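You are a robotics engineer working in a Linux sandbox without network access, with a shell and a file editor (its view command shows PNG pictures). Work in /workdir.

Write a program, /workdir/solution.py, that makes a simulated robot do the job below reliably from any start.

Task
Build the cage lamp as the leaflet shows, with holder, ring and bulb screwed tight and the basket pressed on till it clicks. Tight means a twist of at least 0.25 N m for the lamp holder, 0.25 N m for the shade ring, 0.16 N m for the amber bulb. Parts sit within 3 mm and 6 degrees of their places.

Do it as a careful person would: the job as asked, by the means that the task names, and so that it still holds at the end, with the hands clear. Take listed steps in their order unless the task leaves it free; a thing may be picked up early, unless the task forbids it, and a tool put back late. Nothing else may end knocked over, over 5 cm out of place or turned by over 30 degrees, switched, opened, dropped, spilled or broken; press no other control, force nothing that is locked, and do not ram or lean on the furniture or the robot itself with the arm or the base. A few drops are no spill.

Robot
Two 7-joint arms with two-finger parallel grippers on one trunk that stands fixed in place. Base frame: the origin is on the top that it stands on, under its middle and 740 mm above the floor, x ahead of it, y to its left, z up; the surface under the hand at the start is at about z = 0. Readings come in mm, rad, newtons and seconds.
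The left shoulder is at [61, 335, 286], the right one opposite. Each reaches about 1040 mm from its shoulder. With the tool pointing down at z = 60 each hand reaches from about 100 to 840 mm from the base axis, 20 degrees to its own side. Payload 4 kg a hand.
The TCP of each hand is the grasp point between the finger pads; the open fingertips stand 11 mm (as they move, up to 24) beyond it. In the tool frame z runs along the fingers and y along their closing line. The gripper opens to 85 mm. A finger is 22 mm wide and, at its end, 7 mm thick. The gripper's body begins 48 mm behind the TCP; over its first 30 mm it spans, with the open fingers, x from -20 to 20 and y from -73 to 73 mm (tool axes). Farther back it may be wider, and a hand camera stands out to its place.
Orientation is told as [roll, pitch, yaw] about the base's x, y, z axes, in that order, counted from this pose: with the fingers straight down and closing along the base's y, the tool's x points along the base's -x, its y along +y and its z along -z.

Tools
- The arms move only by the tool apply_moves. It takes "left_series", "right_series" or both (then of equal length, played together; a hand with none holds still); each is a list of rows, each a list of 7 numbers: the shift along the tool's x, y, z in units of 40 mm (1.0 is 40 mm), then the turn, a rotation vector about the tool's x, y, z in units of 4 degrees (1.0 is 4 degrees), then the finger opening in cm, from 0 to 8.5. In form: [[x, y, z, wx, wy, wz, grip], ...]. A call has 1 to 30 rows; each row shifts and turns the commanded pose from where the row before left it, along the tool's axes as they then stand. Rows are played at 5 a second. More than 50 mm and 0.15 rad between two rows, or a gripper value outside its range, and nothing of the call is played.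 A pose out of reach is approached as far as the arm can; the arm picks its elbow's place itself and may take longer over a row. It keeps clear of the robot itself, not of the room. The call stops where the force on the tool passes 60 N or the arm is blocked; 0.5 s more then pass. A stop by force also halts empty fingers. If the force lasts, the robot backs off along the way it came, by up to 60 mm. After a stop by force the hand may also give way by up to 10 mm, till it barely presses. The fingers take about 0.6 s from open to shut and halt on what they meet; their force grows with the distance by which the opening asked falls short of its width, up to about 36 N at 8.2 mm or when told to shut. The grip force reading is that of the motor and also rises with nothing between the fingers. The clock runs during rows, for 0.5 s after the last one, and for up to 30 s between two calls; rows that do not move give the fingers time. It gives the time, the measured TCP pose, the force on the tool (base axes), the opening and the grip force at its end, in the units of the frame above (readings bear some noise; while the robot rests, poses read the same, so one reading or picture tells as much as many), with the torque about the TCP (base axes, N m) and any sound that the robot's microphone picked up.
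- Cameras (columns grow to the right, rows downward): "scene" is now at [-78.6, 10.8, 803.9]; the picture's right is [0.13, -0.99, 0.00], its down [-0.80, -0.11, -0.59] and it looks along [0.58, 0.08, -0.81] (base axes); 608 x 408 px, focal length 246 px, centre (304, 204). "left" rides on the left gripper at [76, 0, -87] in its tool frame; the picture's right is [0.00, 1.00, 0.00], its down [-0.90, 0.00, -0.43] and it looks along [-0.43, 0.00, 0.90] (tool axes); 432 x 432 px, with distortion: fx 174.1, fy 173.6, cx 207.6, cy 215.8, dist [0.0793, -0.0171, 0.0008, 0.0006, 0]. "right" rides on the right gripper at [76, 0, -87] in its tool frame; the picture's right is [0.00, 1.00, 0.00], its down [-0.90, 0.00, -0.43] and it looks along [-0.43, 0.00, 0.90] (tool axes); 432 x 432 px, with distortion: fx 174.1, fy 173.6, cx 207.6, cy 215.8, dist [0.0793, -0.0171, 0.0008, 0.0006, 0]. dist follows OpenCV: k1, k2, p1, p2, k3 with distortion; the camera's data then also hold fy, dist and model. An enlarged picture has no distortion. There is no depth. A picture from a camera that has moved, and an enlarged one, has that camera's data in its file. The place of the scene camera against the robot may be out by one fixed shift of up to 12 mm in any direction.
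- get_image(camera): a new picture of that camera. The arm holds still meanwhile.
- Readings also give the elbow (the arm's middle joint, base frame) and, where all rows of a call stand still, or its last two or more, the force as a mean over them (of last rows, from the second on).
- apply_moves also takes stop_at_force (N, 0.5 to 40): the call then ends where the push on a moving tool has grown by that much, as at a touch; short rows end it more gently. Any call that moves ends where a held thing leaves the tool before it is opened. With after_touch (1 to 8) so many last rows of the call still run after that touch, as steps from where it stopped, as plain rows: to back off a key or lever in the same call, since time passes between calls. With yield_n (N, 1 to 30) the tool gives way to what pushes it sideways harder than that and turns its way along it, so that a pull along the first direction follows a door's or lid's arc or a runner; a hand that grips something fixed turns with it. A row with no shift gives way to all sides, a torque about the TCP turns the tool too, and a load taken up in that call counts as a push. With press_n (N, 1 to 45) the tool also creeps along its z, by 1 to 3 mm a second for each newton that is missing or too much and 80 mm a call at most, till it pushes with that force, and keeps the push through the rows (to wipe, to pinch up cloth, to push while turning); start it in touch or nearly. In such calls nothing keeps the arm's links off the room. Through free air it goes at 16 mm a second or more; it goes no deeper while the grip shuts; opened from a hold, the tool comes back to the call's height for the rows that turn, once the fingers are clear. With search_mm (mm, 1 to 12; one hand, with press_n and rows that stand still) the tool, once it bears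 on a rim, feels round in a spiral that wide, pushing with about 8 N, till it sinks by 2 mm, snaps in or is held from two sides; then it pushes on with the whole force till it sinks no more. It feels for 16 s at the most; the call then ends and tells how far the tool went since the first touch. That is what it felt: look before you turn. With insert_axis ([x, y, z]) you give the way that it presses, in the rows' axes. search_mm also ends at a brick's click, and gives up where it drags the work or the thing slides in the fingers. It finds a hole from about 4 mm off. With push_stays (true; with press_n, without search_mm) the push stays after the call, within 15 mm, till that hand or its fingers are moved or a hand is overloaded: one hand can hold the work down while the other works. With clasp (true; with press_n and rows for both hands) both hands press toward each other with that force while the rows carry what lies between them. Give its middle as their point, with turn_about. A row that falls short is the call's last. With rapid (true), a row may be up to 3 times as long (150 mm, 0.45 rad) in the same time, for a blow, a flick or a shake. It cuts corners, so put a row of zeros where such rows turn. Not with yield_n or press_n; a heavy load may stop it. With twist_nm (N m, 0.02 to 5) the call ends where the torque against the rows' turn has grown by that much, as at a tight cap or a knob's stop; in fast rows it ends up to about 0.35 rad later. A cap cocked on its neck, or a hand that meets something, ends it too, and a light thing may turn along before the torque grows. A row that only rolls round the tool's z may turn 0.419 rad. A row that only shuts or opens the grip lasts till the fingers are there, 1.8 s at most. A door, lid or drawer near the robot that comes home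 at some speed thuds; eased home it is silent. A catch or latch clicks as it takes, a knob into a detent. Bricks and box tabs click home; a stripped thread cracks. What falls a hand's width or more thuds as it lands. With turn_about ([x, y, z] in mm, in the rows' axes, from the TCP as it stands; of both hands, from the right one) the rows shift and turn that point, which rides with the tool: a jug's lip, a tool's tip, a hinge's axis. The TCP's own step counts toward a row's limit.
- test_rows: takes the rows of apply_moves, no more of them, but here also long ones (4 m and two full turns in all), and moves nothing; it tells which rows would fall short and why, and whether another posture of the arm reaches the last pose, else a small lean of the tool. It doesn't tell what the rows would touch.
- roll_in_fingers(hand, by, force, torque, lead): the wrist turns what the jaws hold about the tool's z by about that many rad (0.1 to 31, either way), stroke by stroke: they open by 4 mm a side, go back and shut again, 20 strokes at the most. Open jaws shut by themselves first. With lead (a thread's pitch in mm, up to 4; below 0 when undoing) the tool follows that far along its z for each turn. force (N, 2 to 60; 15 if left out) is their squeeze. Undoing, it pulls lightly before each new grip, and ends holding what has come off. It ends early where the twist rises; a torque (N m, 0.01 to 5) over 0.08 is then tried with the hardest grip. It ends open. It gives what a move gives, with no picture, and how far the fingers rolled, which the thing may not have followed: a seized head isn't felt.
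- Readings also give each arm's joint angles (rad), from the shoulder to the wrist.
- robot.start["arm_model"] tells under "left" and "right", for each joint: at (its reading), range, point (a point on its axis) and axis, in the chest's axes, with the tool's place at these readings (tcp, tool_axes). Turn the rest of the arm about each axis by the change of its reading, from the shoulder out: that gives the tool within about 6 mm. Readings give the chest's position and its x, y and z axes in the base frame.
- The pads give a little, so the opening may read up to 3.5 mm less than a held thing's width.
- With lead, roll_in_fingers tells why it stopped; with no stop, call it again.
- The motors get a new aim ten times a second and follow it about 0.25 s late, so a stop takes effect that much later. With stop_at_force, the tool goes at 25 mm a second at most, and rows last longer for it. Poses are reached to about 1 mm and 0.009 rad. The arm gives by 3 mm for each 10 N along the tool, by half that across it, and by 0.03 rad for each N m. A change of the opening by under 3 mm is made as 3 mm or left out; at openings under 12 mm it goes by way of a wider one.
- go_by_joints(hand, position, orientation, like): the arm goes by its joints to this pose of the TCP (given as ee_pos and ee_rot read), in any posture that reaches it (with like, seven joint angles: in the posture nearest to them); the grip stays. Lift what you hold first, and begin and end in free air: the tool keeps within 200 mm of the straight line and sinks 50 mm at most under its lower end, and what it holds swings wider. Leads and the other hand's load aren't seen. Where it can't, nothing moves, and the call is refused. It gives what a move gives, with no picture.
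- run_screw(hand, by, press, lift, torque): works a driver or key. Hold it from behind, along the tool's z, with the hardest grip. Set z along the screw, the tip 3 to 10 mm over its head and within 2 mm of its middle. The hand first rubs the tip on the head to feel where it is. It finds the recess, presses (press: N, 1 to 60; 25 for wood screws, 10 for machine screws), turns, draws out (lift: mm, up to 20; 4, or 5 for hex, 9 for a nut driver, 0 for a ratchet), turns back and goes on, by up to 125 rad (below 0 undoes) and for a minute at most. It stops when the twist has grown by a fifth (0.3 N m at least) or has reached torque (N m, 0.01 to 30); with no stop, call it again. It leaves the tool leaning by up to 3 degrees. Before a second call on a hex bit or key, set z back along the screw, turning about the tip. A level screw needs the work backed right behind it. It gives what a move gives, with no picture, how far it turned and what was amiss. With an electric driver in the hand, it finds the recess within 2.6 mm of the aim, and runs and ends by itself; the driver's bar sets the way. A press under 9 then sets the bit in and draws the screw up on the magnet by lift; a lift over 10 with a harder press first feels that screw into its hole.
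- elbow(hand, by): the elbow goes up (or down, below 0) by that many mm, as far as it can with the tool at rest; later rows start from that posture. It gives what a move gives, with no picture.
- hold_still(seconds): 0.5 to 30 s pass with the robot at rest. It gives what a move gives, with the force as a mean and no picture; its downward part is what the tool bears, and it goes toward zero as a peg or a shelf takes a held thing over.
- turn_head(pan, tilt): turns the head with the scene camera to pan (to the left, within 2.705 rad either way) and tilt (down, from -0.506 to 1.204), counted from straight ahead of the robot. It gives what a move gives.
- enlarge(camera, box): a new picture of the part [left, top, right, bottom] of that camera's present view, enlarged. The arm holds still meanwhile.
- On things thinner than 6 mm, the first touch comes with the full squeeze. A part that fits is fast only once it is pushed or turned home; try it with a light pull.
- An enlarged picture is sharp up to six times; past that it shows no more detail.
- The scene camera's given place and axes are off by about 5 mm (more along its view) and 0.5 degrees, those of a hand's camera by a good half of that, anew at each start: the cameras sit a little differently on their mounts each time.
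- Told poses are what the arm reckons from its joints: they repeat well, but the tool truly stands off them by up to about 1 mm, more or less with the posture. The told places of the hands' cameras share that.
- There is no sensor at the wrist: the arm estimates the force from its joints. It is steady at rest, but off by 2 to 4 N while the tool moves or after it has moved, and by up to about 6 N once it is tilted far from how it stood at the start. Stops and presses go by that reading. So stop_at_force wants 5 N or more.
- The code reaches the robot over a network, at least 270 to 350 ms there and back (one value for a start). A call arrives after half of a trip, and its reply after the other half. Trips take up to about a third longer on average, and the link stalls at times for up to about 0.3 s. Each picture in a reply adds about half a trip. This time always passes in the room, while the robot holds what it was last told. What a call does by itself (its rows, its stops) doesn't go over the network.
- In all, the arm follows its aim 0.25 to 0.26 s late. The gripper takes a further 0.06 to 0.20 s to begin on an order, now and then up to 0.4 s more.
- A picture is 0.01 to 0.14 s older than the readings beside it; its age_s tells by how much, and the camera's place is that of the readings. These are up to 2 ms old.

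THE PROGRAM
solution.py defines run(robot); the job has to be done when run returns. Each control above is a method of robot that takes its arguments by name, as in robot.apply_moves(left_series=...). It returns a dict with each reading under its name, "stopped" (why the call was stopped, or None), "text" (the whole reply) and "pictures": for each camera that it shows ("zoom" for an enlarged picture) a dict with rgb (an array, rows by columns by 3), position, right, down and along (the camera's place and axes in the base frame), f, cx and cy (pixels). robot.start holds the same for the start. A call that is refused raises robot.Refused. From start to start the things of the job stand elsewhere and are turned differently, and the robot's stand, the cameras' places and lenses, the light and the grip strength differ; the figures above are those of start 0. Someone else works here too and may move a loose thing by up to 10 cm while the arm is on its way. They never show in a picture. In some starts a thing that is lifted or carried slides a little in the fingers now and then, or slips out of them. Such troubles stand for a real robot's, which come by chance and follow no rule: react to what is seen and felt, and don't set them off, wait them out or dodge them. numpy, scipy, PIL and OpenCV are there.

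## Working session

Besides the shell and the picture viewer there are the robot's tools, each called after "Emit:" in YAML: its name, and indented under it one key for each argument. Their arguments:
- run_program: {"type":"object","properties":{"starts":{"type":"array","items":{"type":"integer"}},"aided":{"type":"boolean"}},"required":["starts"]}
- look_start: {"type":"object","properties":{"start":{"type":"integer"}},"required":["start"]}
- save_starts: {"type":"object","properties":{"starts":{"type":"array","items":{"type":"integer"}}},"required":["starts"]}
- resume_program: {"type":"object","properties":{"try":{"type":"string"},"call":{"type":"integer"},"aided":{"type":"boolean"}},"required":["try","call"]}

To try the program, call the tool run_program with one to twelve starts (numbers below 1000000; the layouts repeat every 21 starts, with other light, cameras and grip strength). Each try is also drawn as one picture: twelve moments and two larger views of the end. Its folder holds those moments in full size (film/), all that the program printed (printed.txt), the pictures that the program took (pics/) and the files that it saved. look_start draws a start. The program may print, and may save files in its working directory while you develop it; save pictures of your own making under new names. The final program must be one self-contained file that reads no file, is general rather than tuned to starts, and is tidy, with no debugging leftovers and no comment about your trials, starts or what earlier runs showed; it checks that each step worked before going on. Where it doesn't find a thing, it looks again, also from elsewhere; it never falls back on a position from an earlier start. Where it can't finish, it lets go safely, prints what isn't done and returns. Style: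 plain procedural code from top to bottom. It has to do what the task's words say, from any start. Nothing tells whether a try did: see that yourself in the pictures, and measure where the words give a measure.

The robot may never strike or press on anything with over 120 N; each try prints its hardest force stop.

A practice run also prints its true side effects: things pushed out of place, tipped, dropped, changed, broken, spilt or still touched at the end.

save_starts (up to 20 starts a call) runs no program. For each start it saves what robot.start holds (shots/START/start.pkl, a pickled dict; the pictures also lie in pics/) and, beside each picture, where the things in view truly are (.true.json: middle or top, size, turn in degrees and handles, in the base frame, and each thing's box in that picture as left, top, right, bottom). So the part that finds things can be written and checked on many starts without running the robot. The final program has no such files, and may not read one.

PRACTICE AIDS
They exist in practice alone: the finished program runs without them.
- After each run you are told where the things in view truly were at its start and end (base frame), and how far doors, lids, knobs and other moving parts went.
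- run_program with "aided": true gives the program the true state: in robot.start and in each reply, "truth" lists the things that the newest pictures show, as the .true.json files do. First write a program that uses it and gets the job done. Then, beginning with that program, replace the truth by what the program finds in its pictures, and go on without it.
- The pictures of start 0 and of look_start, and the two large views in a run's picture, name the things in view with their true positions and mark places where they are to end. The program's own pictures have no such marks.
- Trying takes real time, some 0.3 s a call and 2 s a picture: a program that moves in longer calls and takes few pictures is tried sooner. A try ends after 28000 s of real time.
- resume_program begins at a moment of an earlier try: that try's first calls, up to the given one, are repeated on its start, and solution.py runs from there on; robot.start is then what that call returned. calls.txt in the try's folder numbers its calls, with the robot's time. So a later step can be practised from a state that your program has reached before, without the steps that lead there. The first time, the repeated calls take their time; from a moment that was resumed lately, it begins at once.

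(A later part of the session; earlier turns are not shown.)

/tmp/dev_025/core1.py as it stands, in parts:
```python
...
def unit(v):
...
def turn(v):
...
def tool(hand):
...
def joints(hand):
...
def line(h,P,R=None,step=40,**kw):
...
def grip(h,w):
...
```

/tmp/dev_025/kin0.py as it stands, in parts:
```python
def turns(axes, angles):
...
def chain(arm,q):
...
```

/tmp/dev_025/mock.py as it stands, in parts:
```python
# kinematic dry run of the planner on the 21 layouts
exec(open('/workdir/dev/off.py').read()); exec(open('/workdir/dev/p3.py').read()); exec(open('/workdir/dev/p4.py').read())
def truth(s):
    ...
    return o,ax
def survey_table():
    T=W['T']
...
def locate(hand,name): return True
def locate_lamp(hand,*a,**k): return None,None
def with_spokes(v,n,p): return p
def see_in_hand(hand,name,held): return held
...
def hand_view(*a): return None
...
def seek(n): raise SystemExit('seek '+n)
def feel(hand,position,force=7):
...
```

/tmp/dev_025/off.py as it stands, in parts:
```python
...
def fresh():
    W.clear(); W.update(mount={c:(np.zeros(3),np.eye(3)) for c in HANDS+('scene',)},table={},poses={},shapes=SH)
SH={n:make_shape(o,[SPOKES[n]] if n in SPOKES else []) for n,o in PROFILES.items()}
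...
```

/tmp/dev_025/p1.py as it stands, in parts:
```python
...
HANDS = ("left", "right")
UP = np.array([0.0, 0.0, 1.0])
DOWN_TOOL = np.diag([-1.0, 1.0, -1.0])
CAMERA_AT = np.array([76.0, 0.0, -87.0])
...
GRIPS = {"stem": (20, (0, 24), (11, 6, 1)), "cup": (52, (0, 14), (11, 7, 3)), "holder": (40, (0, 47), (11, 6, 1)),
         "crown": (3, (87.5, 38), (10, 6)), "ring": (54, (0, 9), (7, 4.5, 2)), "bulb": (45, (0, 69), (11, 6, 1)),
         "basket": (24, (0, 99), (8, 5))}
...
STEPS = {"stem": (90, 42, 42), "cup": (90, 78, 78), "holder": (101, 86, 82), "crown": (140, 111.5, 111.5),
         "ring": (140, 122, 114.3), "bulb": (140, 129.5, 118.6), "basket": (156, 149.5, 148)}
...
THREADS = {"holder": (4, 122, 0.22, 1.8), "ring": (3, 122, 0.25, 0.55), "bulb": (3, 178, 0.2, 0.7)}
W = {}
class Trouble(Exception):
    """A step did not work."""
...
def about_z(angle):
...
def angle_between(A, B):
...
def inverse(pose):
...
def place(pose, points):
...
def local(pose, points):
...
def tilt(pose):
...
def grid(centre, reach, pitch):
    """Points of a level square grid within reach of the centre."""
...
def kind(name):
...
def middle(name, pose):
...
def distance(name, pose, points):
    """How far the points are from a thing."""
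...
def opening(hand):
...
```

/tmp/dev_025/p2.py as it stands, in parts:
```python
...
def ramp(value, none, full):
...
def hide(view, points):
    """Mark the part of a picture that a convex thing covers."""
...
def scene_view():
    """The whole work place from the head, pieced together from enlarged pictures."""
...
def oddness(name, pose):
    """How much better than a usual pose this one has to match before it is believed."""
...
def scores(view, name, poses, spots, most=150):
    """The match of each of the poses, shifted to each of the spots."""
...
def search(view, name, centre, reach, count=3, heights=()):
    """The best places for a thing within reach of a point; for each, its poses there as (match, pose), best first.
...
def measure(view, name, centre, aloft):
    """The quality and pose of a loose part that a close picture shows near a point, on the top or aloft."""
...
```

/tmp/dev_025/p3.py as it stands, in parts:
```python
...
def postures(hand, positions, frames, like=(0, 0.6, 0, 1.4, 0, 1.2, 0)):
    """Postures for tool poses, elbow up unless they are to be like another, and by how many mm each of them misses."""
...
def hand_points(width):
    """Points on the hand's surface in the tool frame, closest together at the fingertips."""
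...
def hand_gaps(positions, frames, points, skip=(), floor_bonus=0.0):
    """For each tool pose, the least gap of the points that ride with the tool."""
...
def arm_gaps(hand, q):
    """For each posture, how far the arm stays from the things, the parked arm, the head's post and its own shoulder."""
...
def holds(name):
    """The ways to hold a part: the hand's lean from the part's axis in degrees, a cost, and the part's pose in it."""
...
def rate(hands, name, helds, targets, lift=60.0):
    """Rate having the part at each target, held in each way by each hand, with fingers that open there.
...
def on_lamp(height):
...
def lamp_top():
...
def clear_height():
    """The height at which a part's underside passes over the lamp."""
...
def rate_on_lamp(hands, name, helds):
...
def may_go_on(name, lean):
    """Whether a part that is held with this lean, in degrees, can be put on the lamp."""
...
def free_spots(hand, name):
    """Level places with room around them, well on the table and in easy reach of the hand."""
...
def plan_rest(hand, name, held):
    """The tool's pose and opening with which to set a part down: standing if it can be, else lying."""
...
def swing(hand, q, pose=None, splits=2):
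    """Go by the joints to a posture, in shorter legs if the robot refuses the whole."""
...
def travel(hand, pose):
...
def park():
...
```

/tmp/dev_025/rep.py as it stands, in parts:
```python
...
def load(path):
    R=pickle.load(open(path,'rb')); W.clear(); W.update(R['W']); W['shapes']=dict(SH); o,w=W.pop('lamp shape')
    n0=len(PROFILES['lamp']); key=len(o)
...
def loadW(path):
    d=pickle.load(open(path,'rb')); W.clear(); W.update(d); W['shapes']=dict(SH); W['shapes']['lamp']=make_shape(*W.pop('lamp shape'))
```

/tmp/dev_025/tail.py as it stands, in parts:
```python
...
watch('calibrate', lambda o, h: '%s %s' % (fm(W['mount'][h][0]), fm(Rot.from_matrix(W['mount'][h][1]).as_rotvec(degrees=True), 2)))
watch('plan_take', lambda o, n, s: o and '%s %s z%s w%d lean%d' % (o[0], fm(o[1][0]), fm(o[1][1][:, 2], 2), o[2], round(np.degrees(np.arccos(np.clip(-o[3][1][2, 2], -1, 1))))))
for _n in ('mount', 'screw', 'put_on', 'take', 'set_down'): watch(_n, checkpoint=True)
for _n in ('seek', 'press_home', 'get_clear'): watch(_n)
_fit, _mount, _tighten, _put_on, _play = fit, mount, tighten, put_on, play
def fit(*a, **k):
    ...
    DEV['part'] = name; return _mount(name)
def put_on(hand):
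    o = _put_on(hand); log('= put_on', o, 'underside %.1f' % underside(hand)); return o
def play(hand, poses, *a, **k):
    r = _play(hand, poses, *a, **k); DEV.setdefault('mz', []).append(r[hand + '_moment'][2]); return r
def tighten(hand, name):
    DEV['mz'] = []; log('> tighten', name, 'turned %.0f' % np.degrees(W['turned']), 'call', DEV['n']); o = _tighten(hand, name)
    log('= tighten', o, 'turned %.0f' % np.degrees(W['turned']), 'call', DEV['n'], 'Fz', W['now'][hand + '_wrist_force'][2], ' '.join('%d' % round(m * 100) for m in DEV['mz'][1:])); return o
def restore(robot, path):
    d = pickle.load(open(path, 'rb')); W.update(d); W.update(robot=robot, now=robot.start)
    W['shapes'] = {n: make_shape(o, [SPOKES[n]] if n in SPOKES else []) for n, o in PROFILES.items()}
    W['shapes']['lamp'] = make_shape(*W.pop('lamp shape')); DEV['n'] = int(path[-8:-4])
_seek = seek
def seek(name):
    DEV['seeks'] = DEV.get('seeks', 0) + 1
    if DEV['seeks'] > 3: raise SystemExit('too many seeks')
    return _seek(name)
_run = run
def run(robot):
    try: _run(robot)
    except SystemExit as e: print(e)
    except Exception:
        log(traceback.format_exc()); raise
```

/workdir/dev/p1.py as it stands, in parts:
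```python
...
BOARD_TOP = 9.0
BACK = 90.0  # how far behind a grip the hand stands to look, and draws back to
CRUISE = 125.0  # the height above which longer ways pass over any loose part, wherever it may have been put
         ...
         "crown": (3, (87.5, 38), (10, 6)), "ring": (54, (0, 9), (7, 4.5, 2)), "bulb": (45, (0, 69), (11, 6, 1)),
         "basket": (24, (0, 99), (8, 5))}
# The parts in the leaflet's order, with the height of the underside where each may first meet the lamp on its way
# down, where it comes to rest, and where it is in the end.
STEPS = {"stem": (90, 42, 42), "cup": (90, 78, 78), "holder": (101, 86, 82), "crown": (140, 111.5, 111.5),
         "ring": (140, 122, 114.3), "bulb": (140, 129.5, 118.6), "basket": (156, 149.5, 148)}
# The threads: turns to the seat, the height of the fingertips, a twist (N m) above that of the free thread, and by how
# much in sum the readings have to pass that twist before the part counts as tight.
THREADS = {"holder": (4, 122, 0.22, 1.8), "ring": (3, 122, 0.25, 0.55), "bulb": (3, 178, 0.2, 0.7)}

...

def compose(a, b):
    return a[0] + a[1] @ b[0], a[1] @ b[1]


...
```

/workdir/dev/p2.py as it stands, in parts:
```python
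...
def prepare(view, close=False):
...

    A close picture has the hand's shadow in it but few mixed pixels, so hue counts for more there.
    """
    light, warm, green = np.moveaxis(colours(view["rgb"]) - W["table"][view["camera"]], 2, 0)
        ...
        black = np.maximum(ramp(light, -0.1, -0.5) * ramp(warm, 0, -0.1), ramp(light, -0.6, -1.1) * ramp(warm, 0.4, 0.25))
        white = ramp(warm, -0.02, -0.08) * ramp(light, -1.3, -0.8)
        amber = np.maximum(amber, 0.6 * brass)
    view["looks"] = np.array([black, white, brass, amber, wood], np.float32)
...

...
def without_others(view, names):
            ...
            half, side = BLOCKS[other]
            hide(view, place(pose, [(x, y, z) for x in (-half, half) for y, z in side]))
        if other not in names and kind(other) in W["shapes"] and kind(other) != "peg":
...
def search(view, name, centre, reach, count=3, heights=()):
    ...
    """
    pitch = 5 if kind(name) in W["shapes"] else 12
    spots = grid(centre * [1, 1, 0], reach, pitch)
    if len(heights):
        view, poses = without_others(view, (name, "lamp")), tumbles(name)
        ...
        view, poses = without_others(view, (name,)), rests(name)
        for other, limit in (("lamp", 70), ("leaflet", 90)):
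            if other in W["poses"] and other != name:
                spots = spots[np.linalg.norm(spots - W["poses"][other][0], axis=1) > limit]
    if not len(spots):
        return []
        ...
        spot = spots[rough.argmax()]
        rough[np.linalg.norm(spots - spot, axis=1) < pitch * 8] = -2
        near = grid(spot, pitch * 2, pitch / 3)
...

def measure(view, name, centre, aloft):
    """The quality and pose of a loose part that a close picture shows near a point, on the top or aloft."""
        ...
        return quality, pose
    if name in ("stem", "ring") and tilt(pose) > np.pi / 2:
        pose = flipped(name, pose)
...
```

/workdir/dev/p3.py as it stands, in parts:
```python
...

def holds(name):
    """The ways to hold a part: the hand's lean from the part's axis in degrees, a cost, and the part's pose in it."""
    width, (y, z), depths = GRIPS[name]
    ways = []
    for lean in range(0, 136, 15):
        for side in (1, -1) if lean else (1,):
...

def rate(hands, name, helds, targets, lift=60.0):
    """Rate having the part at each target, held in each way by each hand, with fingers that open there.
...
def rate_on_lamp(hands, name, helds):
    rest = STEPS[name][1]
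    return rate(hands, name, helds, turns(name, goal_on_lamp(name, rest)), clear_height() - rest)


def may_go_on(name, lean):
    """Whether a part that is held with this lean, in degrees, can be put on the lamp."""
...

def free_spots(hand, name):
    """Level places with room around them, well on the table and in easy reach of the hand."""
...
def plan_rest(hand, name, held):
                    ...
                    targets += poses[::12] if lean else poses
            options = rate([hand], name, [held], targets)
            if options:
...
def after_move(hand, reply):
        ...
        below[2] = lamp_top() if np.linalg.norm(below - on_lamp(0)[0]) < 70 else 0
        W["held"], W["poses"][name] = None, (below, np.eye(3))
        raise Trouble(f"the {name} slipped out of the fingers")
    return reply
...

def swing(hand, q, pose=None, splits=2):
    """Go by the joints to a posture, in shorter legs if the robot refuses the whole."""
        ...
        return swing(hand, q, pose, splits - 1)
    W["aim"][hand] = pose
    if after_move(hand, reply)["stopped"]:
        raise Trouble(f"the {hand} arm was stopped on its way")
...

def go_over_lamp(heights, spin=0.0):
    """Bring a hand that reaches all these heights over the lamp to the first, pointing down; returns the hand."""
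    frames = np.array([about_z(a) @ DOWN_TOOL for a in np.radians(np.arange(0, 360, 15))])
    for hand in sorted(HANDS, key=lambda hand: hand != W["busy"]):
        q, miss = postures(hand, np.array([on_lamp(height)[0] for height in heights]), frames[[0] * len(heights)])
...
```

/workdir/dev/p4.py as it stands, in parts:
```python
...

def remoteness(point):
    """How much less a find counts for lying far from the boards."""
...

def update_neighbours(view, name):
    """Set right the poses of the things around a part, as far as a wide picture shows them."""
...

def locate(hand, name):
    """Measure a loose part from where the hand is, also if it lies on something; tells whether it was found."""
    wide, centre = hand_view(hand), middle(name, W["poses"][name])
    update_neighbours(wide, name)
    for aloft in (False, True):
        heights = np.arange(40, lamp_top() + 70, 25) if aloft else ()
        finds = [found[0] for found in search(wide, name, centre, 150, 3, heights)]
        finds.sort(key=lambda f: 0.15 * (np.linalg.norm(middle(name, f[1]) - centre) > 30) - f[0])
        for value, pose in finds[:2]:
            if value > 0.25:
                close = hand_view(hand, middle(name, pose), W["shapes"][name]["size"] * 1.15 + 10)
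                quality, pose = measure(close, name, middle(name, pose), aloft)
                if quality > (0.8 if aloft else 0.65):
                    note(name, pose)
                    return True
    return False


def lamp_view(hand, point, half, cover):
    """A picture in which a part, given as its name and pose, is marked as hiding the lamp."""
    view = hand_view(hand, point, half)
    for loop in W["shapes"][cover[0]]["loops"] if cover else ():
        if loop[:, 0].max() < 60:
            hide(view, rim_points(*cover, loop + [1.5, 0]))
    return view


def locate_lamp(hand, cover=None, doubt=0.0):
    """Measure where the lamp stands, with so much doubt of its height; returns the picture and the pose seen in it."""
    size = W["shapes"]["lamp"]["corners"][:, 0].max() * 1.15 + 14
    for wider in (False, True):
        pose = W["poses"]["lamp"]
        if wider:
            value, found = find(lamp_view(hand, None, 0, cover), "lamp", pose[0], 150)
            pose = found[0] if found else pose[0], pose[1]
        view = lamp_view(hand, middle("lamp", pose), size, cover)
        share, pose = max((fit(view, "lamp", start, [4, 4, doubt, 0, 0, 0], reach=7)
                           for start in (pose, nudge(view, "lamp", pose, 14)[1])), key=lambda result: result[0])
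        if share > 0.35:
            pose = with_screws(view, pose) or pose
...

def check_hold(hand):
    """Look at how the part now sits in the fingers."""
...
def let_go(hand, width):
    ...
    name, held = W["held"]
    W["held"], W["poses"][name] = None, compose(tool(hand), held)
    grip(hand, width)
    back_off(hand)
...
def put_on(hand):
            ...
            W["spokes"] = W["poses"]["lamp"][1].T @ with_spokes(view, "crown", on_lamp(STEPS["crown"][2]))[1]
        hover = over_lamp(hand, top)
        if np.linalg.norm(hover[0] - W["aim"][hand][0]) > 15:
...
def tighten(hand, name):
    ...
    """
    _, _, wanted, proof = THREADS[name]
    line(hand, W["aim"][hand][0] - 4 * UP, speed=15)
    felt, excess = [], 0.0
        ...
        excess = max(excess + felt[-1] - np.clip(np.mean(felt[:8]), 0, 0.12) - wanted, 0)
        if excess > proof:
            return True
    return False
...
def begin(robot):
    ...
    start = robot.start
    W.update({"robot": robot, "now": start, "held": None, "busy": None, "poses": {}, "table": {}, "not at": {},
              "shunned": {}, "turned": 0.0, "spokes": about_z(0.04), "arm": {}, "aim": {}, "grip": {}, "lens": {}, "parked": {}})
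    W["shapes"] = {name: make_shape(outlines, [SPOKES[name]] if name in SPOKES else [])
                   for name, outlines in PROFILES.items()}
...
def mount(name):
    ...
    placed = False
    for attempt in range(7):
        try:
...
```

```bash
cd /workdir && grep -n "GRIPS" dev/p*.py dev/tail.py dev/mock.py | cut -c1-170; sed -n 60,100p dev/mock.py
```

```text
dev/p1.py:55:GRIPS = {"stem": (20, (0, 24), (11, 6, 1)), "cup": (52, (0, 14), (11, 7, 3)), "holder": (40, (0, 47), (11, 6, 1)),
dev/p3.py:91:    width, (y, z), depths = GRIPS[name]
dev/p3.py:115:    width = GRIPS[name][0]
dev/p3.py:186:    points, totals = hand_points(GRIPS[name][0]), []
dev/p3.py:296:    if W["held"] and hand == W["busy"] and abs(opening(hand) - GRIPS[W["held"][0]][0]) > 6 - 4 * (W["held"][0] == "crown"):
dev/p4.py:210:    if abs(opening(hand) - GRIPS[name][0]) > 3 or opening(hand) < 1.5:
dev/p4.py:357:    width, (seat, tips, _, _), facet = GRIPS[name][0], THREADS[name], np.pi / 6
dev/mock.py:36:        self.now[h+'_gripper_width']=max(rows[-1,6]*10,GRIPS[W['cur']][0]-.5 if 'cur' in W else 0)
dev/mock.py:74:    out.append('%s:%s%d(w%d,%.0fs)'%(name,h[0],round(np.degrees(np.arccos(np.clip(-held[1][2,2],-1,1)))),W['taken from'][1]-GRIPS[name][0],time.process_tim
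def see_in_hand(hand,name,held): return held
def see_on_lamp(hand,name,h): return True
def hand_view(*a): return None
def calibrate(h): pass
def seek(n): raise SystemExit('seek '+n)
def feel(hand,position,force=7):
    if W['held']:
        name,held=W['held']; pose=compose((position,W['aim'][hand][1]),held)
        if np.linalg.norm(pose[0][:2]-W['poses']['lamp'][0][:2])<10: position=position+UP*max(0,STEPS[name][1]-pose[0][2])
        else: position=position+UP*12
    line(hand,position,speed=25,stop_at_force=7); return True
_take=take
def take(name):
    W['cur']=name; t0=time.process_time(); h=_take(name); n,held=W['held']
    out.append('%s:%s%d(w%d,%.0fs)'%(name,h[0],round(np.degrees(np.arccos(np.clip(-held[1][2,2],-1,1)))),W['taken from'][1]-GRIPS[name][0],time.process_time()-t0)); return h
_sd=set_down
def set_down(h):
    n=W['held'][0]; _sd(h); p=W['poses'][n]; out.append('-> %s t%d'%(p[0].round().astype(int).tolist(),np.degrees(tilt(p))))
_begin=begin
def dry(s,sign=1):
    global out,begin
    out=[]; W.clear(); r=Rb(s)
    def begin(robot): _begin(robot); W['T']=truth(s); W['sign']=sign
    t0=time.time(); run(r); print(s,sign,'sim %d cpu %d'%(r.t,time.time()-t0),' '.join(out),flush=True)
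if __name__=='__main__':
    for a in sys.argv[1:]: dry(abs(int(a)),-1 if a[0]=='-' else 1)
```

```bash
cd /workdir && cat > /tmp/e2.py <<'EOF'
exec(open('/tmp/ed.py').read())
sub(p1, '''         "basket": (24, (0, 99), (8, 5))}
''', '''         "basket": (24, (0, 99), (8, 5))}
# Other grips, by which a part that is hemmed in can be brought to a free place.
SPARE_GRIPS = {"cup": (6, (23.1, 18), (8, 5)), "holder": (39, (0, 13), (9, 5, 1)), "ring": (10, (22.1, 9), (6, 3)),
               "bulb": (25, (0, 16), (9, 5, 2))}
''')
sub(p1, '"bulb": (3, 178, 0.2, 0.7)}', '"bulb": (3, 178, 0.3, 0.5)}')

# p2
sub(p2, '''        white = ramp(warm, -0.02, -0.08) * ramp(light, -1.3, -0.8)
''', '''        ground = (view["clear"] > 0) & (light > -0.7)
        ground[60:-60, 60:-60] = False
        pale = np.clip(np.percentile(warm[ground], 25), -0.12, -0.02) if ground.any() else -0.02
        white = ramp(warm, pale, pale - 0.06) * ramp(light, -1.3, -0.8)
''')
sub(p2, '''    A close picture has the hand's shadow in it but few mixed pixels, so hue counts for more there.
''', '''    A close picture has the hand's shadow in it but few mixed pixels, so hue counts for more there, and white is what
    is paler than the ground at the picture's border.
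''')
sub(p2, '''hide(view, place(pose, [(x, y, z) for x in (-half, half) for y, z in side]))''',
 '''hide(view, place(pose, [(x * 1.06, y * 1.1, z) for x in (-half, half) for y, z in side]))''')
sub(p2, '''    pitch = 5 if kind(name) in W["shapes"] else 12
    spots = grid(centre * [1, 1, 0], reach, pitch)
''', '''    pitch, apart = (5, 28) if kind(name) in W["shapes"] else (12, 96)
    spots = grid(centre * [1, 1, 0], reach, pitch)
    spots = spots[spots[:, 0] > NEAREST]
''')
sub(p2, '''        for other, limit in (("lamp", 70), ("leaflet", 90)):
            if other in W["poses"] and other != name:
                spots = spots[np.linalg.norm(spots - W["poses"][other][0], axis=1) > limit]
''', '''        for other in ("lamp", "leaflet"):
            if other in W["poses"] and other != name:
                spots = spots[distance(other, W["poses"][other], spots + 10 * UP) > -8]
''')
sub(p2, 'axis=1) < pitch * 8] = -2', 'axis=1) < apart] = -2')
sub(p1, '''BACK = 90.0''', '''NEAREST = 100.0  # nothing of the job lies nearer to the robot's own front than this x
BACK = 90.0''')
between(p2, 'def measure(view, name, centre, aloft):', '    if name in ("stem", "ring") and tilt(pose) > np.pi / 2:', '''def measure(view, name, guess, aloft):
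    """The quality and pose of a loose part that a close picture shows near a guessed pose, on the top or aloft."""
    centre, results, tried = middle(name, guess), [], []
    places = search(view, name, centre, 12, 1, centre[2] + np.array([-15, 0, 15]) if aloft else ())
    for _, pose in [(0, guess)] + (places[0] if places else []):
        if len(results) < 8 and all(pose[1][:, 2] @ axis < 0.96 for axis in tried[1:]):
            tried.append(pose[1][:, 2])
            share, pose = fit(view, name, pose, [5, 5, 10 if aloft else 5, 0.2, 0.2, 0], reach=7)
            colour = scores(view, name, [pose], np.zeros((1, 3)))[0, 0]
            results.append((share + 0.5 * colour - oddness(name, pose), pose))
    quality, pose = max(results, key=lambda result: result[0] + 0.05 * (result is results[0]))
''')

# p3
sub(p3, '''def holds(name):
    """The ways to hold a part: the hand's lean from the part's axis in degrees, a cost, and the part's pose in it."""
    width, (y, z), depths = GRIPS[name]
    ways = []
''', '''def holds(name, width, spot, depths):
    """The ways to hold a part by a grip: the hand's lean from its axis in degrees, a cost, and its pose in the hand."""
    ways, (y, z) = [], spot
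''')
sub(p3, '''def rate(hands, name, helds, targets, lift=60.0):''', '''def rate(hands, name, width, helds, targets, lift=60.0):''')
sub(p3, '''    width = GRIPS[name][0]
    pairs''', '''    pairs''')
sub(p3, 'return rate(hands, name, helds, turns(', 'return rate(hands, name, GRIPS[name][0], helds, turns(')
between(p3, 'def may_go_on(name, lean):', 'def free_spots(', '''def may_go_on(name, width, lean):
    """Whether a part that is held where it is so wide, with this lean in degrees, can be put on the lamp."""
    return width == GRIPS[name][0] and lean <= (92 if name == "bulb" else 5)


def plan_take(name, grip_kind, shunned):
    """The best way to take a part by a grip: one that can put it on, else one that can stand it up, else any.

    Returns the hand, the tool's pose, the opening, the part's width and its pose in the hand; None if there is no way.
    """
    ways, width = holds(name, *grip_kind), grip_kind[0]
    options = rate(HANDS, name, width, [way[2] for way in ways], turns(name, W["poses"][name]))
    if not options:
        return None
    direct = sorted({option[2] for option in options if may_go_on(name, width, ways[option[2]][0])})
    later = {}
    for cost, hand, i, _, _ in rate_on_lamp(HANDS, name, [ways[i][2] for i in direct]):
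        later.setdefault((hand, direct[i]), cost)
    points, totals = hand_points(width), []
    stands = [name != "bulb" and local(held, points)[:, 2].min() > 0.7 for _, _, held in ways]
    for cost, hand, i, pose, _ in options:
        cost += later.get((hand, i), 15 + (ways[i][0] / 25) ** 2 if stands[i] else 35 + ways[i][0] / 40)
        cost += 8 * sum(is_near(old, pose, 15, 0.4) for old in shunned)
        totals.append(cost + ways[i][1] + (0 if hand == W["busy"] else 1.5))
    _, hand, i, pose, wide = options[np.argmin(totals)]
    return hand, pose, wide, width, ways[i][2]


def plan_look(point, away, shunned=()):
    """A hand and a free tool pose from which its camera looks at a point from about that far away."""
    frames = np.array([about_z(a) @ turn([0, lean, 0]) @ about_z(b) @ DOWN_TOOL for lean in (0, 0.35, 0.7)
                       for a in np.radians(np.arange(0, 360, 30 if lean else 360))
                       for b in np.radians(np.arange(0, 360, 45))])
    positions = point - frames @ (CAMERA_AT + unit([-0.25, 0, 1]) * away)
    free = hand_gaps(positions, frames, hand_points(85)) > 30
    stale = np.array([sum(angle_between(frame, old[1]) < 1.3 for old in shunned) for frame in frames])
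    best = (np.inf, None, None)
    for hand in HANDS:
        q, miss = postures(hand, positions, frames)
        cost = 0.3 * np.abs(q - joints(hand)).max(1) + 4 * (1 + frames[:, 2, 2]) + (hand != W["busy"]) + 5 * stale
        cost[~free | (miss > 1) | (np.abs(q[:, 6]) > 2.85) | (arm_gaps(hand, q) < 10)] = np.inf
        if cost.min() < best[0]:
            best = cost.min(), hand, (positions[cost.argmin()], frames[cost.argmin()])
    return best[1:]


''')
sub(p3, 'options = rate([hand], name, [held], targets)', 'options = rate([hand], name, W["width"], [held], targets)')
sub(p3, '''abs(opening(hand) - GRIPS[W["held"][0]][0]) > 6 - 4 * (W["held"][0] == "crown"):''', '''abs(opening(hand) - W["width"]) > min(6, 0.7 * W["width"]):''')
between(p3, 'def swing(', '    W["aim"][hand] = pose\n    if after_move', '''def swing(hand, q, pose=None, splits=3):
    """Go by the joints to a posture, in legs so short that the robot takes the planned way and no other."""
    _, _, path, frames = chain(hand, np.linspace(joints(hand), q, 9))
    pose, reply = pose or (path[-1], frames[-1]), None
    bulge = np.linalg.norm(path - np.linspace(path[0], path[-1], 9), axis=1).max()
    if not splits or (bulge < 170 and path[[0, -1], 2].min() - path[:, 2].min() < 40):
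        try:
            reply = call("go_by_joints", hand=hand, position=pose[0].tolist(), like=q.tolist(),
                         orientation=Rot.from_matrix(pose[1] @ DOWN_TOOL).as_euler("xyz").tolist())
        except Trouble:
            if not splits:
                raise
    if reply is None:
        swing(hand, (joints(hand) + q) / 2, None, splits - 1)
        return swing(hand, q, pose, splits - 1)
''')
sub(p3, '''def go_over_lamp(heights, spin=0.0):''', '''def go_over_lamp(heights, spin=0.0, hands=HANDS):''')
sub(p3, 'for hand in sorted(HANDS, key=lambda hand: hand != W["busy"]):', 'for hand in sorted(hands, key=lambda hand: hand != W["busy"]):')
sub(p1, '''def compose(a, b):''', '''def is_near(a, b, shift, angle):
    return np.linalg.norm(a[0] - b[0]) < shift and angle_between(a[1], b[1]) < angle


def compose(a, b):''')

# p4
between(p4, 'def remoteness(point):', 'def survey_table():', '''def remoteness(name, point):
    """How much less a find counts for lying far from where the thing was last, or else from the boards."""
    if name in W["last"]:
        return 0.4 * ramp(np.linalg.norm(point - W["last"][name]), 120, 450)
    boards = [distance(other, pose, point) for other, pose in W["poses"].items() if kind(other) == "board"]
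    return 0.4 * ramp(min(boards, default=0), 100, 400)


def find(view, name, centre, reach):
    """The likeliest place of a thing in a wide picture as (match, pose), leaving out those where it proved not to be."""
    found = [(value - remoteness(name, pose[0]), pose) for (value, pose), *_ in search(view, name, centre, reach, 5)
             if all(np.linalg.norm(middle(name, pose) - point) > 30 for point in W["not at"].get(name, ()))]
    return max(found, key=lambda f: f[0], default=(0.0, None))


''')
between(p4, 'def seek(name):', 'def update_neighbours(', '''def seek(name):
    """Look all over for a thing whose place is not known: from the head, then with the hands."""
    park()
    value, pose = find(scene_view(), name, np.array([480.0, 0, 0]), 560)
    points = [np.array([x, y, 0.0]) for x in (550, 300, 800) for y in (-300, 0, 300)]
    points.sort(key=lambda point: np.linalg.norm(point - W["last"].get(name, point)))
    for point in points:
        hand, view_pose = plan_look(point, 400) if value < 0.4 else (None, None)
        if hand:
            travel(hand, view_pose)
            value, pose = find(hand_view(hand), name, point, 260)
    if value < 0.4:
        W["not at"][name] = []
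        raise Trouble(f"the {name} is nowhere to be seen")
    note(name, pose)


''')
between(p4, 'def locate(hand, name):', 'def lamp_view(', '''def locate(hand, name):
    """Measure a loose part from where the hand is, also if it lies on something; tells whether it was found."""
    wide, known = hand_view(hand), W["poses"][name]
    update_neighbours(wide, name)
    centre, best = middle(name, known), (0.0, None)
    for aloft in (False, True):
        heights = np.arange(40, lamp_top() + 70, 25) if aloft else ()
        finds = [pose for (value, pose), *_ in search(wide, name, centre, 150, 3, heights) if value > 0.25]
        for guess in finds[:2] if aloft else [known] + finds:
            if best[0] < (0.8 if aloft else 0.95):
                close = hand_view(hand, middle(name, guess), W["shapes"][name]["size"] * 1.15 + 10)
                quality, pose = measure(close, name, guess, aloft)
                best = max(best, (quality - 0.12 * aloft, pose), key=lambda result: result[0])
        if best[0] > 0.8:
            break
    if best[0] > 0.68:
        note(name, best[1])
        W["last"][name] = middle(name, best[1])
    return best[0] > 0.68


def look_over(name):
    """Measure a part from above, from up to three sides; if it is not there, forget that place."""
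    point, tried = middle(name, W["poses"][name]), []
    for away in (250, 300, 350):
        hand, pose = plan_look(point, away, tried)
        if hand:
            tried.append(pose)
            grip(hand, 70)
            travel(hand, pose)
            if locate(hand, name):
                return True
    W["not at"].setdefault(name, []).append(point)
    W["last"].setdefault(name, point)
    del W["poses"][name]
    return False


''')
between(p4, 'def take(name):', 'def check_hold(', '''def approach(name, shunned):
    """Bring a hand to stand just behind a grip on a part that it has measured from there; returns the plan."""
    measured, seen_by = False, None
    for _ in range(12):
        if name not in W["poses"]:
            seek(name)
            measured, seen_by = look_over(name), None
            continue
        plan = plan_take(name, GRIPS[name], shunned)
        if not measured and (not plan or plan[1][1][2, 2] > -0.9):
            measured = look_over(name)
            continue
        plan = plan or (name in SPARE_GRIPS and plan_take(name, SPARE_GRIPS[name], shunned))
        if not plan:
            break
        hand, (position, axes), wide = plan[:3]
        hover = position - BACK * axes[:, 2], axes
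        grip(hand, wide)
        if seen_by == hand and is_near(hover, tool(hand), 35, 0.3):
            line(hand, *hover)
            W["not at"][name] = []
            return plan
        travel(hand, hover)
        measured = locate(hand, name)
        seen_by = hand if measured else None
        if not measured:
            shunned.append(plan[1])
            measured = look_over(name)
    raise Trouble(f"no way was found to take the {name}")


def take(name):
    """Look at a part, take it, and lift it gently; returns the hand."""
    shunned = W["shunned"].setdefault(name, [])
    hand, pose, wide, width, held = approach(name, shunned)
    line(hand, pose[0] - 45 * pose[1][:, 2])
    feel(hand, pose[0])
    short = np.linalg.norm(tool(hand)[0] - pose[0])
    held = see_in_hand(hand, name, compose(inverse(tool(hand)), compose(pose, held)))
    if short > 4 or held is None:
        shunned.append(pose)
        raise Trouble(f"the fingers did not get around the {name}")
    grip(hand, 0)
    if abs(opening(hand) - width) > 3 or opening(hand) < 1.5:
        shunned.append(pose)
        grip(hand, wide)
        raise Trouble(f"the fingers did not close on the {name} as they should")
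    W["held"], W["width"], W["taken from"] = (name, held), width, (pose, wide)
    del W["poses"][name]
    line(hand, W["aim"][hand][0] + 20 * UP, speed=14)
    line(hand, W["aim"][hand][0] + 40 * UP, speed=40)
    check_hold(hand)
    return hand


''')
between(p4, 'def put_on(hand):', '        hover = over_lamp(hand, top)', '''def put_on(hand):
    """Lower the held part onto the lamp till it rests where it should; returns the opening that frees it there.

    Returns None if the part cannot go on as it is held.
    """
    name, held = W["held"]
    (entry, rest, _), top, lean = STEPS[name], clear_height(), np.degrees(np.arccos(-held[1][2, 2]))
    if not may_go_on(name, W["width"], lean):
        return None
    blind, lifted = lean > 65, False
    if blind:  # leaning so far, the hand will hide the lamp from its own camera
        go_over_lamp([top + 70], hands=[hand])
        locate_lamp(hand, (name, compose(tool(hand), held)))
    options = rate_on_lamp([hand], name, [held])
    if not options:
        return None
    _, _, _, pose, width = options[0]
    travel(hand, (pose[0] + UP * (top - rest), pose[1]))
    for aside in np.array([(0, 0, 0)] * 3 + [(1.3, 0, 0), (-1.3, 0, 0), (0, 1.3, 0), (0, -1.3, 0)]):
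        check_hold(hand)
        try:
            view = blind or locate_lamp(hand, (name, compose(tool(hand), W["held"][1])))[0]
        except Trouble:
            if lifted and feel(hand, W["aim"][hand][0] - UP * (top - rest + 10)):
                return width  # the part had caught, and the lamp had come up with it
            raise
        if name == "basket":
            W["spokes"] = W["poses"]["lamp"][1].T @ with_spokes(view, "crown", on_lamp(STEPS["crown"][2]))[1]
''')
sub(p4, '''    _, _, wanted, proof = THREADS[name]
    line(hand''', '''    seat, _, wanted, proof = THREADS[name]
    line(hand''')
sub(p4, '''        if excess > proof:
''', '''        if excess > proof and W["turned"] > 2 * np.pi * seat + 0.06:
''')
sub(p4, '''"table": {}, "not at": {},
              "shunned": {}, "turned": 0.0, "spokes": about_z(0.04), "arm": {}, "aim": {}, "grip": {}, "lens": {}, "parked": {}})''',
'''"table": {}, "not at": {},
              "last": {}, "shunned": {}, "turned": 0.0, "spokes": about_z(0.04), "arm": {}, "aim": {}, "grip": {},
              "lens": {}, "parked": {}})''')
sub(p4, 'for attempt in range(7):', 'for attempt in range(10):')
sub(p3, '''        W["held"], W["poses"][name] = None, (below, np.eye(3))
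''', '''        W["held"], W["poses"][name], W["last"][name] = None, (below, np.eye(3)), below
''')
sub(p4, '''    W["held"], W["poses"][name] = None, compose(tool(hand), held)
''', '''    W["held"], W["poses"][name], W["last"][name] = None, compose(tool(hand), held), tool(hand)[0]
''')
sub('/workdir/dev/tail.py', "watch('plan_take', lambda o, n, s: o and '%s %s z%s w%d lean%d' % (o[0], fm(o[1][0]), fm(o[1][1][:, 2], 2), o[2], round(np.degrees(np.arccos(np.clip(-o[3][1][2, 2], -1, 1))))))",
 "watch('plan_take', lambda o, n, g, s: o and '%s %s z%s w%d/%d lean%d' % (o[0], fm(o[1][0]), fm(o[1][1][:, 2], 2), o[2], o[3], round(np.degrees(np.arccos(np.clip(-o[4][1][2, 2], -1, 1))))))")
sub('/workdir/dev/tail.py', "for _n in ('seek', ", "for _n in ('look_over', 'seek', ")
sub('/workdir/dev/tail.py', "W.update(robot=robot, now=robot.start)", "W.update(robot=robot, now=robot.start); W.setdefault('last', {})")
sub('/workdir/dev/rep.py', "W.update(R['W']);", "W.update(R['W']); W.setdefault('last',{});")
sub('/workdir/dev/rep.py', "W.update(d);", "W.update(d); W.setdefault('last',{});")
sub('/workdir/dev/off.py', "table={},poses={}", "table={},last={},poses={}")
sub('/workdir/dev/mock.py', "GRIPS[W['cur']][0]-.5 if 'cur' in W else 0", "W['gw']-.5 if 'gw' in W else 0")
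sub('/workdir/dev/mock.py', "W['taken from'][1]-GRIPS[name][0]", "W['taken from'][1]-W['width']")
sub('/workdir/dev/mock.py', "_take=take\n", "_ap=approach\ndef approach(*a):\n    o=_ap(*a); W['gw']=o[3]; return o\n_take=take\n")
EOF
python3 /tmp/e2.py && ./mk.sh tail && export OMP_NUM_THREADS=1 OPENBLAS_NUM_THREADS=1 && cat > /tmp/a1.py <<'EOF'
exec(open('/workdir/dev/rep.py').read())
loadW('/workdir/runs/025_start136/W0360.pkl')
for n,g in SPARE_GRIPS.items(): print(n,[(w[0],w[1]) for w in holds(n,*g)])
o=plan_take('bulb',SPARE_GRIPS['bulb'],[]); print(o)
if o:
    W['width']=25; del W['poses']['bulb']; print(plan_rest(o[0],'bulb',o[4]))
EOF
python3 /tmp/a1.py
```

```text
1721 solution.py
cup [(0, 0), (0, 1), (0, 0), (0, 1), (15, 0), (15, 1), (15, 0), (15, 1), (15, 0.5), (15, 1.5), (15, 0.5), (15, 1.5), (30, 1), (30, 1), (30, 1.5), (30, 1.5)]
holder [(0, 2), (90, 0), (90, 1), (90, 2), (90, 0.5), (90, 1.5), (90, 2.5), (105, 1), (105, 2), (105, 1.5), (105, 2.5), (120, 1), (120, 2), (120, 1.5), (120, 2.5), (135, 1), (135, 2), (135, 1.5), (135, 2.5)]
ring [(0, 0), (0, 1), (0, 0), (0, 1), (15, 0), (15, 1), (15, 0), (15, 1), (15, 0.5), (15, 1.5), (15, 0.5), (15, 1.5), (30, 0), (30, 1), (30, 0), (30, 1), (30, 0.5), (30, 1.5), (30, 0.5), (30, 1.5)]
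bulb [(45, 2), (45, 2.5), (60, 0), (60, 1), (60, 2), (60, 0.5), (60, 1.5), (60, 2.5), (75, 0), (75, 1), (75, 2), (75, 0.5), (75, 1.5), (75, 2.5), (90, 0), (90, 1), (90, 2), (90, 0.5), (90, 1.5), (90, 2.5), (105, 0), (105, 1), (105, 2), (105, 0.5), (105, 1.5), (105, 2.5), (120, 0), (120, 1), (120, 2), (120, 0.5), (120, 1.5), (120, 2.5), (135, 0), (135, 1), (135, 2), (135, 0.5), (135, 1.5), (135, 2.5)]
None
```

```bash
cd /workdir && export OMP_NUM_THREADS=1 OPENBLAS_NUM_THREADS=1 && cat > /tmp/a1.py <<'EOF'
exec(open('/workdir/dev/rep.py').read())
loadW('/workdir/runs/025_start136/W0360.pkl')
name='bulb'
for G in (SPARE_GRIPS['bulb'],(45,(0,69),(11,6,1)),(45,(0,80),(11,6,1)),(36,(0,45),(11,6,1))):
  ways=holds(name,*G); helds=[w[2] for w in ways]; print(G)
  targets=turns(name,W['poses'][name]); width=G[0]
  pairs=[(i,compose(t,inverse(h))) for i,h in enumerate(helds) for t in targets]
  pairs=[p for p in pairs if p[1][1][2,2]<0.1]
  wi,p,R=(np.array(c) for c in zip(*[(i,*pose) for i,pose in pairs]))
  g=hand_gaps(p,R,hand_points(width),[name]); g2=hand_gaps(p,R,hand_points(width+10),[name])
  q,miss=postures('left',np.vstack([p,p-BACK*R[:,:,2],p+60*UP]),np.vstack([R,R,R]))
  miss=miss.reshape(3,-1); q=q.reshape(3,-1,7); ag=arm_gaps('left',q.reshape(-1,7)).reshape(3,-1).min(0)
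  for i in np.argsort(miss.max(0)):
    if g2[i]>-4 and miss[:,i].max()<40 and ways[wi[i]][1]%1==0: print(ways[wi[i]][:2],fm(p[i]),fm(R[i,:,2],2),'gap %.1f %.1f'%(g[i],g2[i]),fm(miss[:,i]),fm(q[0,i],2),'ag %.0f'%ag[i])
print(fm(W['arm']['left']['point'][1]))
EOF
python3 /tmp/a1.py | head -70
```

```text
(25, (0, 16), (9, 5, 2))
(75, 1) [881.8, 236.6, 34.6] [0.48, -0.01, -0.88] gap -3.7 -3.8 [0.0, 0.0, 0.0] [0.14, 1.2, 0.02, 0.8, 0.05, 0.64, -1.93] ag 27
(75, 2) [880.3, 236.7, 37.2] [0.48, -0.01, -0.88] gap -1.6 -3.5 [0.0, 0.0, 0.0] [0.14, 1.19, 0.02, 0.81, 0.05, 0.63, -1.93] ag 29
(60, 1) [882.9, 231.7, 34.5] [0.43, 0.24, -0.87] gap -2.8 -3.8 [0.0, 0.0, 0.0] [0.27, 1.33, 0.13, 0.5, 0.27, 0.95, -2.21] ag 2
(105, 2) [880.0, 247.5, 33.4] [0.5, -0.5, -0.71] gap -0.5 -3.6 [0.0, 0.0, 0.0] [-0.22, 1.29, -0.32, 0.85, -0.57, 0.63, -1.02] ag 30
(105, 1) [881.5, 246.0, 31.3] [0.5, -0.5, -0.71] gap -1.1 -3.2 [0.0, 0.0, 0.0] [-0.22, 1.29, -0.32, 0.84, -0.57, 0.63, -1.02] ag 30
(90, 2) [879.8, 242.3, 36.0] [0.51, -0.27, -0.82] gap -0.3 -3.7 [0.0, 0.0, 0.0] [-0.06, 1.19, -0.17, 0.91, -0.28, 0.52, -1.46] ag 30
(60, 0) [884.6, 232.7, 31.1] [0.43, 0.24, -0.87] gap -3.8 -4.0 [0.0, 0.0, 0.0] [0.27, 1.34, 0.13, 0.49, 0.27, 0.96, -2.21] ag -0
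(60, 2) [877.7, 229.9, 34.3] [0.6, 0.29, -0.74] gap -3.5 -3.6 [0.0, 0.0, 0.0] [0.4, 1.22, 0.29, 0.93, 0.5, 0.53, -2.7] ag 23
(45, (0, 69), (11, 6, 1))
(105, 1) [884.7, 194.4, 46.5] [0.5, -0.5, -0.71] gap -4.2 -3.5 [0.0, 0.0, 0.0] [-0.14, 1.27, -0.32, 0.85, -0.54, 0.59, -1.12] ag 27
(120, 2) [883.1, 201.1, 46.6] [0.46, -0.7, -0.54] gap -3.0 -3.0 [0.0, 0.0, 0.0] [-0.25, 1.41, -0.41, 0.69, -0.74, 0.82, -0.84] ag -1
(90, 1) [884.6, 190.6, 48.3] [0.51, -0.27, -0.82] gap -3.5 -3.5 [0.0, 0.0, 0.0] [0.03, 1.19, -0.14, 0.86, -0.22, 0.54, -1.59] ag 30
(90, 2) [882.0, 191.9, 52.4] [0.51, -0.27, -0.82] gap -3.8 -3.5 [0.0, 0.0, 0.0] [0.03, 1.18, -0.15, 0.87, -0.22, 0.54, -1.59] ag 30
(75, 2) [878.4, 185.4, 50.5] [0.68, 0.04, -0.73] gap -4.2 -3.8 [0.0, 0.0, 0.0] [0.35, 1.12, 0.23, 1.12, 0.3, 0.21, -2.45] ag 30
(60, 1) [883.1, 181.6, 47.1] [0.6, 0.29, -0.74] gap -3.2 -3.5 [0.0, 0.0, 0.0] [0.44, 1.25, 0.25, 0.8, 0.5, 0.66, -2.7] ag 17
(105, 2) [882.2, 196.9, 50.0] [0.5, -0.5, -0.71] gap -3.5 -3.8 [0.0, 0.0, 0.0] [-0.15, 1.26, -0.33, 0.86, -0.54, 0.59, -1.11] ag 29
(120, 0) [887.7, 194.1, 41.2] [0.46, -0.7, -0.54] gap -3.5 -3.8 [0.0, 0.0, 0.0] [-0.23, 1.43, -0.42, 0.66, -0.73, 0.82, -0.85] ag -7
(90, 2) [877.7, 190.7, 49.2] [0.71, -0.21, -0.67] gap -4.0 -3.8 [0.0, 0.0, 0.0] [0.02, 1.12, -0.22, 1.23, -0.17, -0.03, -1.6] ag 30
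(105, 0) [887.2, 191.9, 42.9] [0.5, -0.5, -0.71] gap -3.5 -3.8 [0.0, 0.0, 0.0] [-0.14, 1.28, -0.32, 0.83, -0.53, 0.59, -1.12] ag 26
(60, 2) [877.2, 178.8, 47.2] [0.74, 0.36, -0.57] gap -4.0 -3.8 [0.0, 0.0, 0.0] [0.62, 1.28, 0.51, 1.02, 0.78, 0.45, 2.96] ag 12
(45, 2) [880.3, 174.2, 47.0] [0.59, 0.57, -0.57] gap 0.5 -2.2 [0.0, 0.0, 0.0] [0.54, 1.49, 0.34, 0.41, 0.68, 1.07, -3.05] ag -5
(45, (0, 80), (11, 6, 1))
(105, 1) [885.1, 184.0, 50.1] [0.5, -0.5, -0.71] gap -2.5 -3.2 [0.0, 0.0, 0.0] [-0.13, 1.26, -0.32, 0.85, -0.53, 0.58, -1.14] ag 25
(105, 0) [887.6, 181.5, 46.5] [0.5, -0.5, -0.71] gap -3.0 -3.0 [0.0, 0.0, 0.0] [-0.12, 1.27, -0.32, 0.83, -0.52, 0.59, -1.14] ag 24
(120, 2) [883.5, 190.8, 50.2] [0.46, -0.7, -0.54] gap -4.0 -3.5 [0.0, 0.0, 0.0] [-0.24, 1.4, -0.42, 0.7, -0.74, 0.8, -0.84] ag 1
(120, 1) [885.8, 187.2, 47.5] [0.46, -0.7, -0.54] gap -1.8 -3.2 [0.0, 0.0, 0.0] [-0.23, 1.41, -0.42, 0.69, -0.73, 0.8, -0.85] ag -2
(90, 2) [882.4, 181.6, 56.0] [0.51, -0.27, -0.82] gap -1.5 -3.2 [0.0, 0.0, 0.0] [0.05, 1.18, -0.14, 0.87, -0.21, 0.55, -1.61] ag 30
(120, 2) [879.7, 189.7, 47.5] [0.63, -0.65, -0.41] gap -3.0 -3.5 [0.0, 0.0, 0.0] [-0.39, 1.43, -0.74, 1.05, -0.97, 0.39, -0.2] ag 5
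(90, 1) [884.9, 180.2, 51.9] [0.51, -0.27, -0.82] gap -3.5 -2.5 [0.0, 0.0, 0.0] [0.05, 1.19, -0.14, 0.85, -0.2, 0.55, -1.61] ag 30
(75, 0) [887.8, 176.1, 48.4] [0.48, -0.01, -0.88] gap -2.0 -3.5 [0.0, 0.0, 0.0] [0.22, 1.24, 0.03, 0.67, 0.1, 0.74, -2.04] ag 20
(75, 2) [882.9, 176.2, 57.2] [0.48, -0.01, -0.88] gap -0.5 -1.8 [0.0, 0.0, 0.0] [0.22, 1.21, 0.03, 0.71, 0.1, 0.73, -2.04] ag 26
(60, 0) [886.4, 172.7, 47.0] [0.6, 0.29, -0.74] gap 0.5 -0.5 [0.0, 0.0, 0.0] [0.44, 1.27, 0.25, 0.75, 0.49, 0.69, -2.69] ag 13
(75, 2) [875.6, 173.5, 50.1] [0.83, 0.11, -0.54] gap -1.8 -2.2 [0.0, 0.0, 0.0] [0.71, 1.29, 0.8, 1.3, 0.38, -0.13, -3.1] ag 13
(75, 1) [879.7, 174.1, 47.4] [0.83, 0.11, -0.54] gap -1.8 -2.9 [0.0, 0.0, 0.0] [0.7, 1.29, 0.8, 1.28, 0.38, -0.12, -3.1] ag 12
(60, 1) [883.4, 171.2, 50.7] [0.6, 0.29, -0.74] gap 0.2 -0.2 [0.0, 0.0, 0.0] [0.45, 1.26, 0.25, 0.77, 0.5, 0.69, -2.7] ag 16
(75, 0) [885.6, 175.4, 46.8] [0.68, 0.04, -0.73] gap -1.2 -3.0 [0.0, 0.0, 0.0] [0.36, 1.15, 0.22, 1.06, 0.3, 0.24, -2.46] ag 30
(60, 1) [881.2, 170.2, 47.9] [0.74, 0.36, -0.57] gap 1.6 -1.4 [0.0, 0.0, 0.0] [0.62, 1.29, 0.49, 0.97, 0.77, 0.48, 2.99] ag 11
(90, 1) [881.6, 179.3, 49.5] [0.71, -0.21, -0.67] gap -3.8 -3.0 [0.0, 0.0, 0.0] [0.05, 1.13, -0.19, 1.21, -0.15, -0.01, -1.65] ag 30
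(60, 2) [880.4, 169.8, 54.4] [0.6, 0.29, -0.74] gap 0.5 -0.2 [0.0, 0.0, 0.0] [0.45, 1.25, 0.25, 0.78, 0.5, 0.69, -2.7] ag 18
(75, 1) [885.3, 176.1, 52.8] [0.48, -0.01, -0.88] gap -0.8 -3.5 [0.0, 0.0, 0.0] [0.22, 1.22, 0.03, 0.69, 0.1, 0.73, -2.04] ag 23
(60, 2) [875.8, 166.9, 46.6] [0.82, 0.43, -0.38] gap -2.1 -3.3 [0.0, 0.0, 0.0] [0.77, 1.43, 0.73, 1.03, 0.96, 0.48, 2.42] ag 4
(120, 0) [886.1, 183.2, 43.3] [0.63, -0.65, -0.41] gap -3.7 -3.8 [0.0, 0.0, 0.0] [-0.37, 1.45, -0.73, 1.01, -0.96, 0.4, -0.22] ag -0
(45, 0) [885.8, 168.9, 43.2] [0.66, 0.63, -0.4] gap -2.5 -3.2 [0.0, 0.0, 0.0] [0.58, 1.59, 0.44, 0.35, 0.79, 1.1, 2.9] ag -13
(60, 2) [877.6, 168.4, 50.8] [0.74, 0.36, -0.57] gap 4.5 1.4 [0.0, 0.0, 0.0] [0.63, 1.28, 0.49, 0.99, 0.77, 0.48, 2.98] ag 12
(45, 2) [880.6, 163.9, 50.6] [0.59, 0.57, -0.57] gap 4.5 1.9 [0.0, 0.0, 0.0] [0.54, 1.51, 0.34, 0.33, 0.67, 1.12, -3.03] ag -7
(90, 2) [878.1, 180.3, 52.8] [0.71, -0.21, -0.67] gap -2.0 -3.8 [0.0, 0.0, 0.0] [0.05, 1.11, -0.19, 1.23, -0.15, -0.02, -1.65] ag 30
(45, 2) [879.2, 162.6, 47.3] [0.66, 0.63, -0.4] gap 1.6 -2.3 [0.0, 0.0, 0.0] [0.6, 1.57, 0.44, 0.4, 0.8, 1.1, 2.88] ag -10
(120, 1) [882.9, 186.4, 45.4] [0.63, -0.65, -0.41] gap -2.8 -3.5 [0.0, 0.0, 0.0] [-0.38, 1.44, -0.74, 1.03, -0.97, 0.39, -0.21] ag 2
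(105, 2) [878.4, 185.3, 50.5] [0.7, -0.45, -0.56] gap -2.8 -3.8 [0.0, 0.0, 0.0] [-0.33, 1.32, -0.77, 1.2, -0.64, -0.0, -0.62] ag 25
(45, 1) [883.6, 166.7, 47.8] [0.59, 0.57, -0.57] gap 2.2 -0.9 [0.0, 0.0, 0.0] [0.53, 1.53, 0.34, 0.3, 0.67, 1.13, -3.02] ag -9
(45, 0) [886.5, 169.6, 45.0] [0.59, 0.57, -0.57] gap -0.6 -3.1 [0.0, 0.0, 0.0] [0.52, 1.54, 0.34, 0.27, 0.66, 1.13, -3.0] ag -10
(75, 2) [878.7, 175.0, 54.1] [0.68, 0.04, -0.73] gap -1.5 -3.2 [0.0, 0.0, 0.0] [0.37, 1.12, 0.23, 1.1, 0.31, 0.23, -2.47] ag 30
(105, 1) [881.9, 183.1, 47.7] [0.7, -0.45, -0.56] gap -4.0 -3.8 [0.0, 0.0, 0.0] [-0.32, 1.32, -0.76, 1.18, -0.63, 0.01, -0.63] ag 23
(36, (0, 45), (11, 6, 1))
[60.5, 335.4, 0.0]
```

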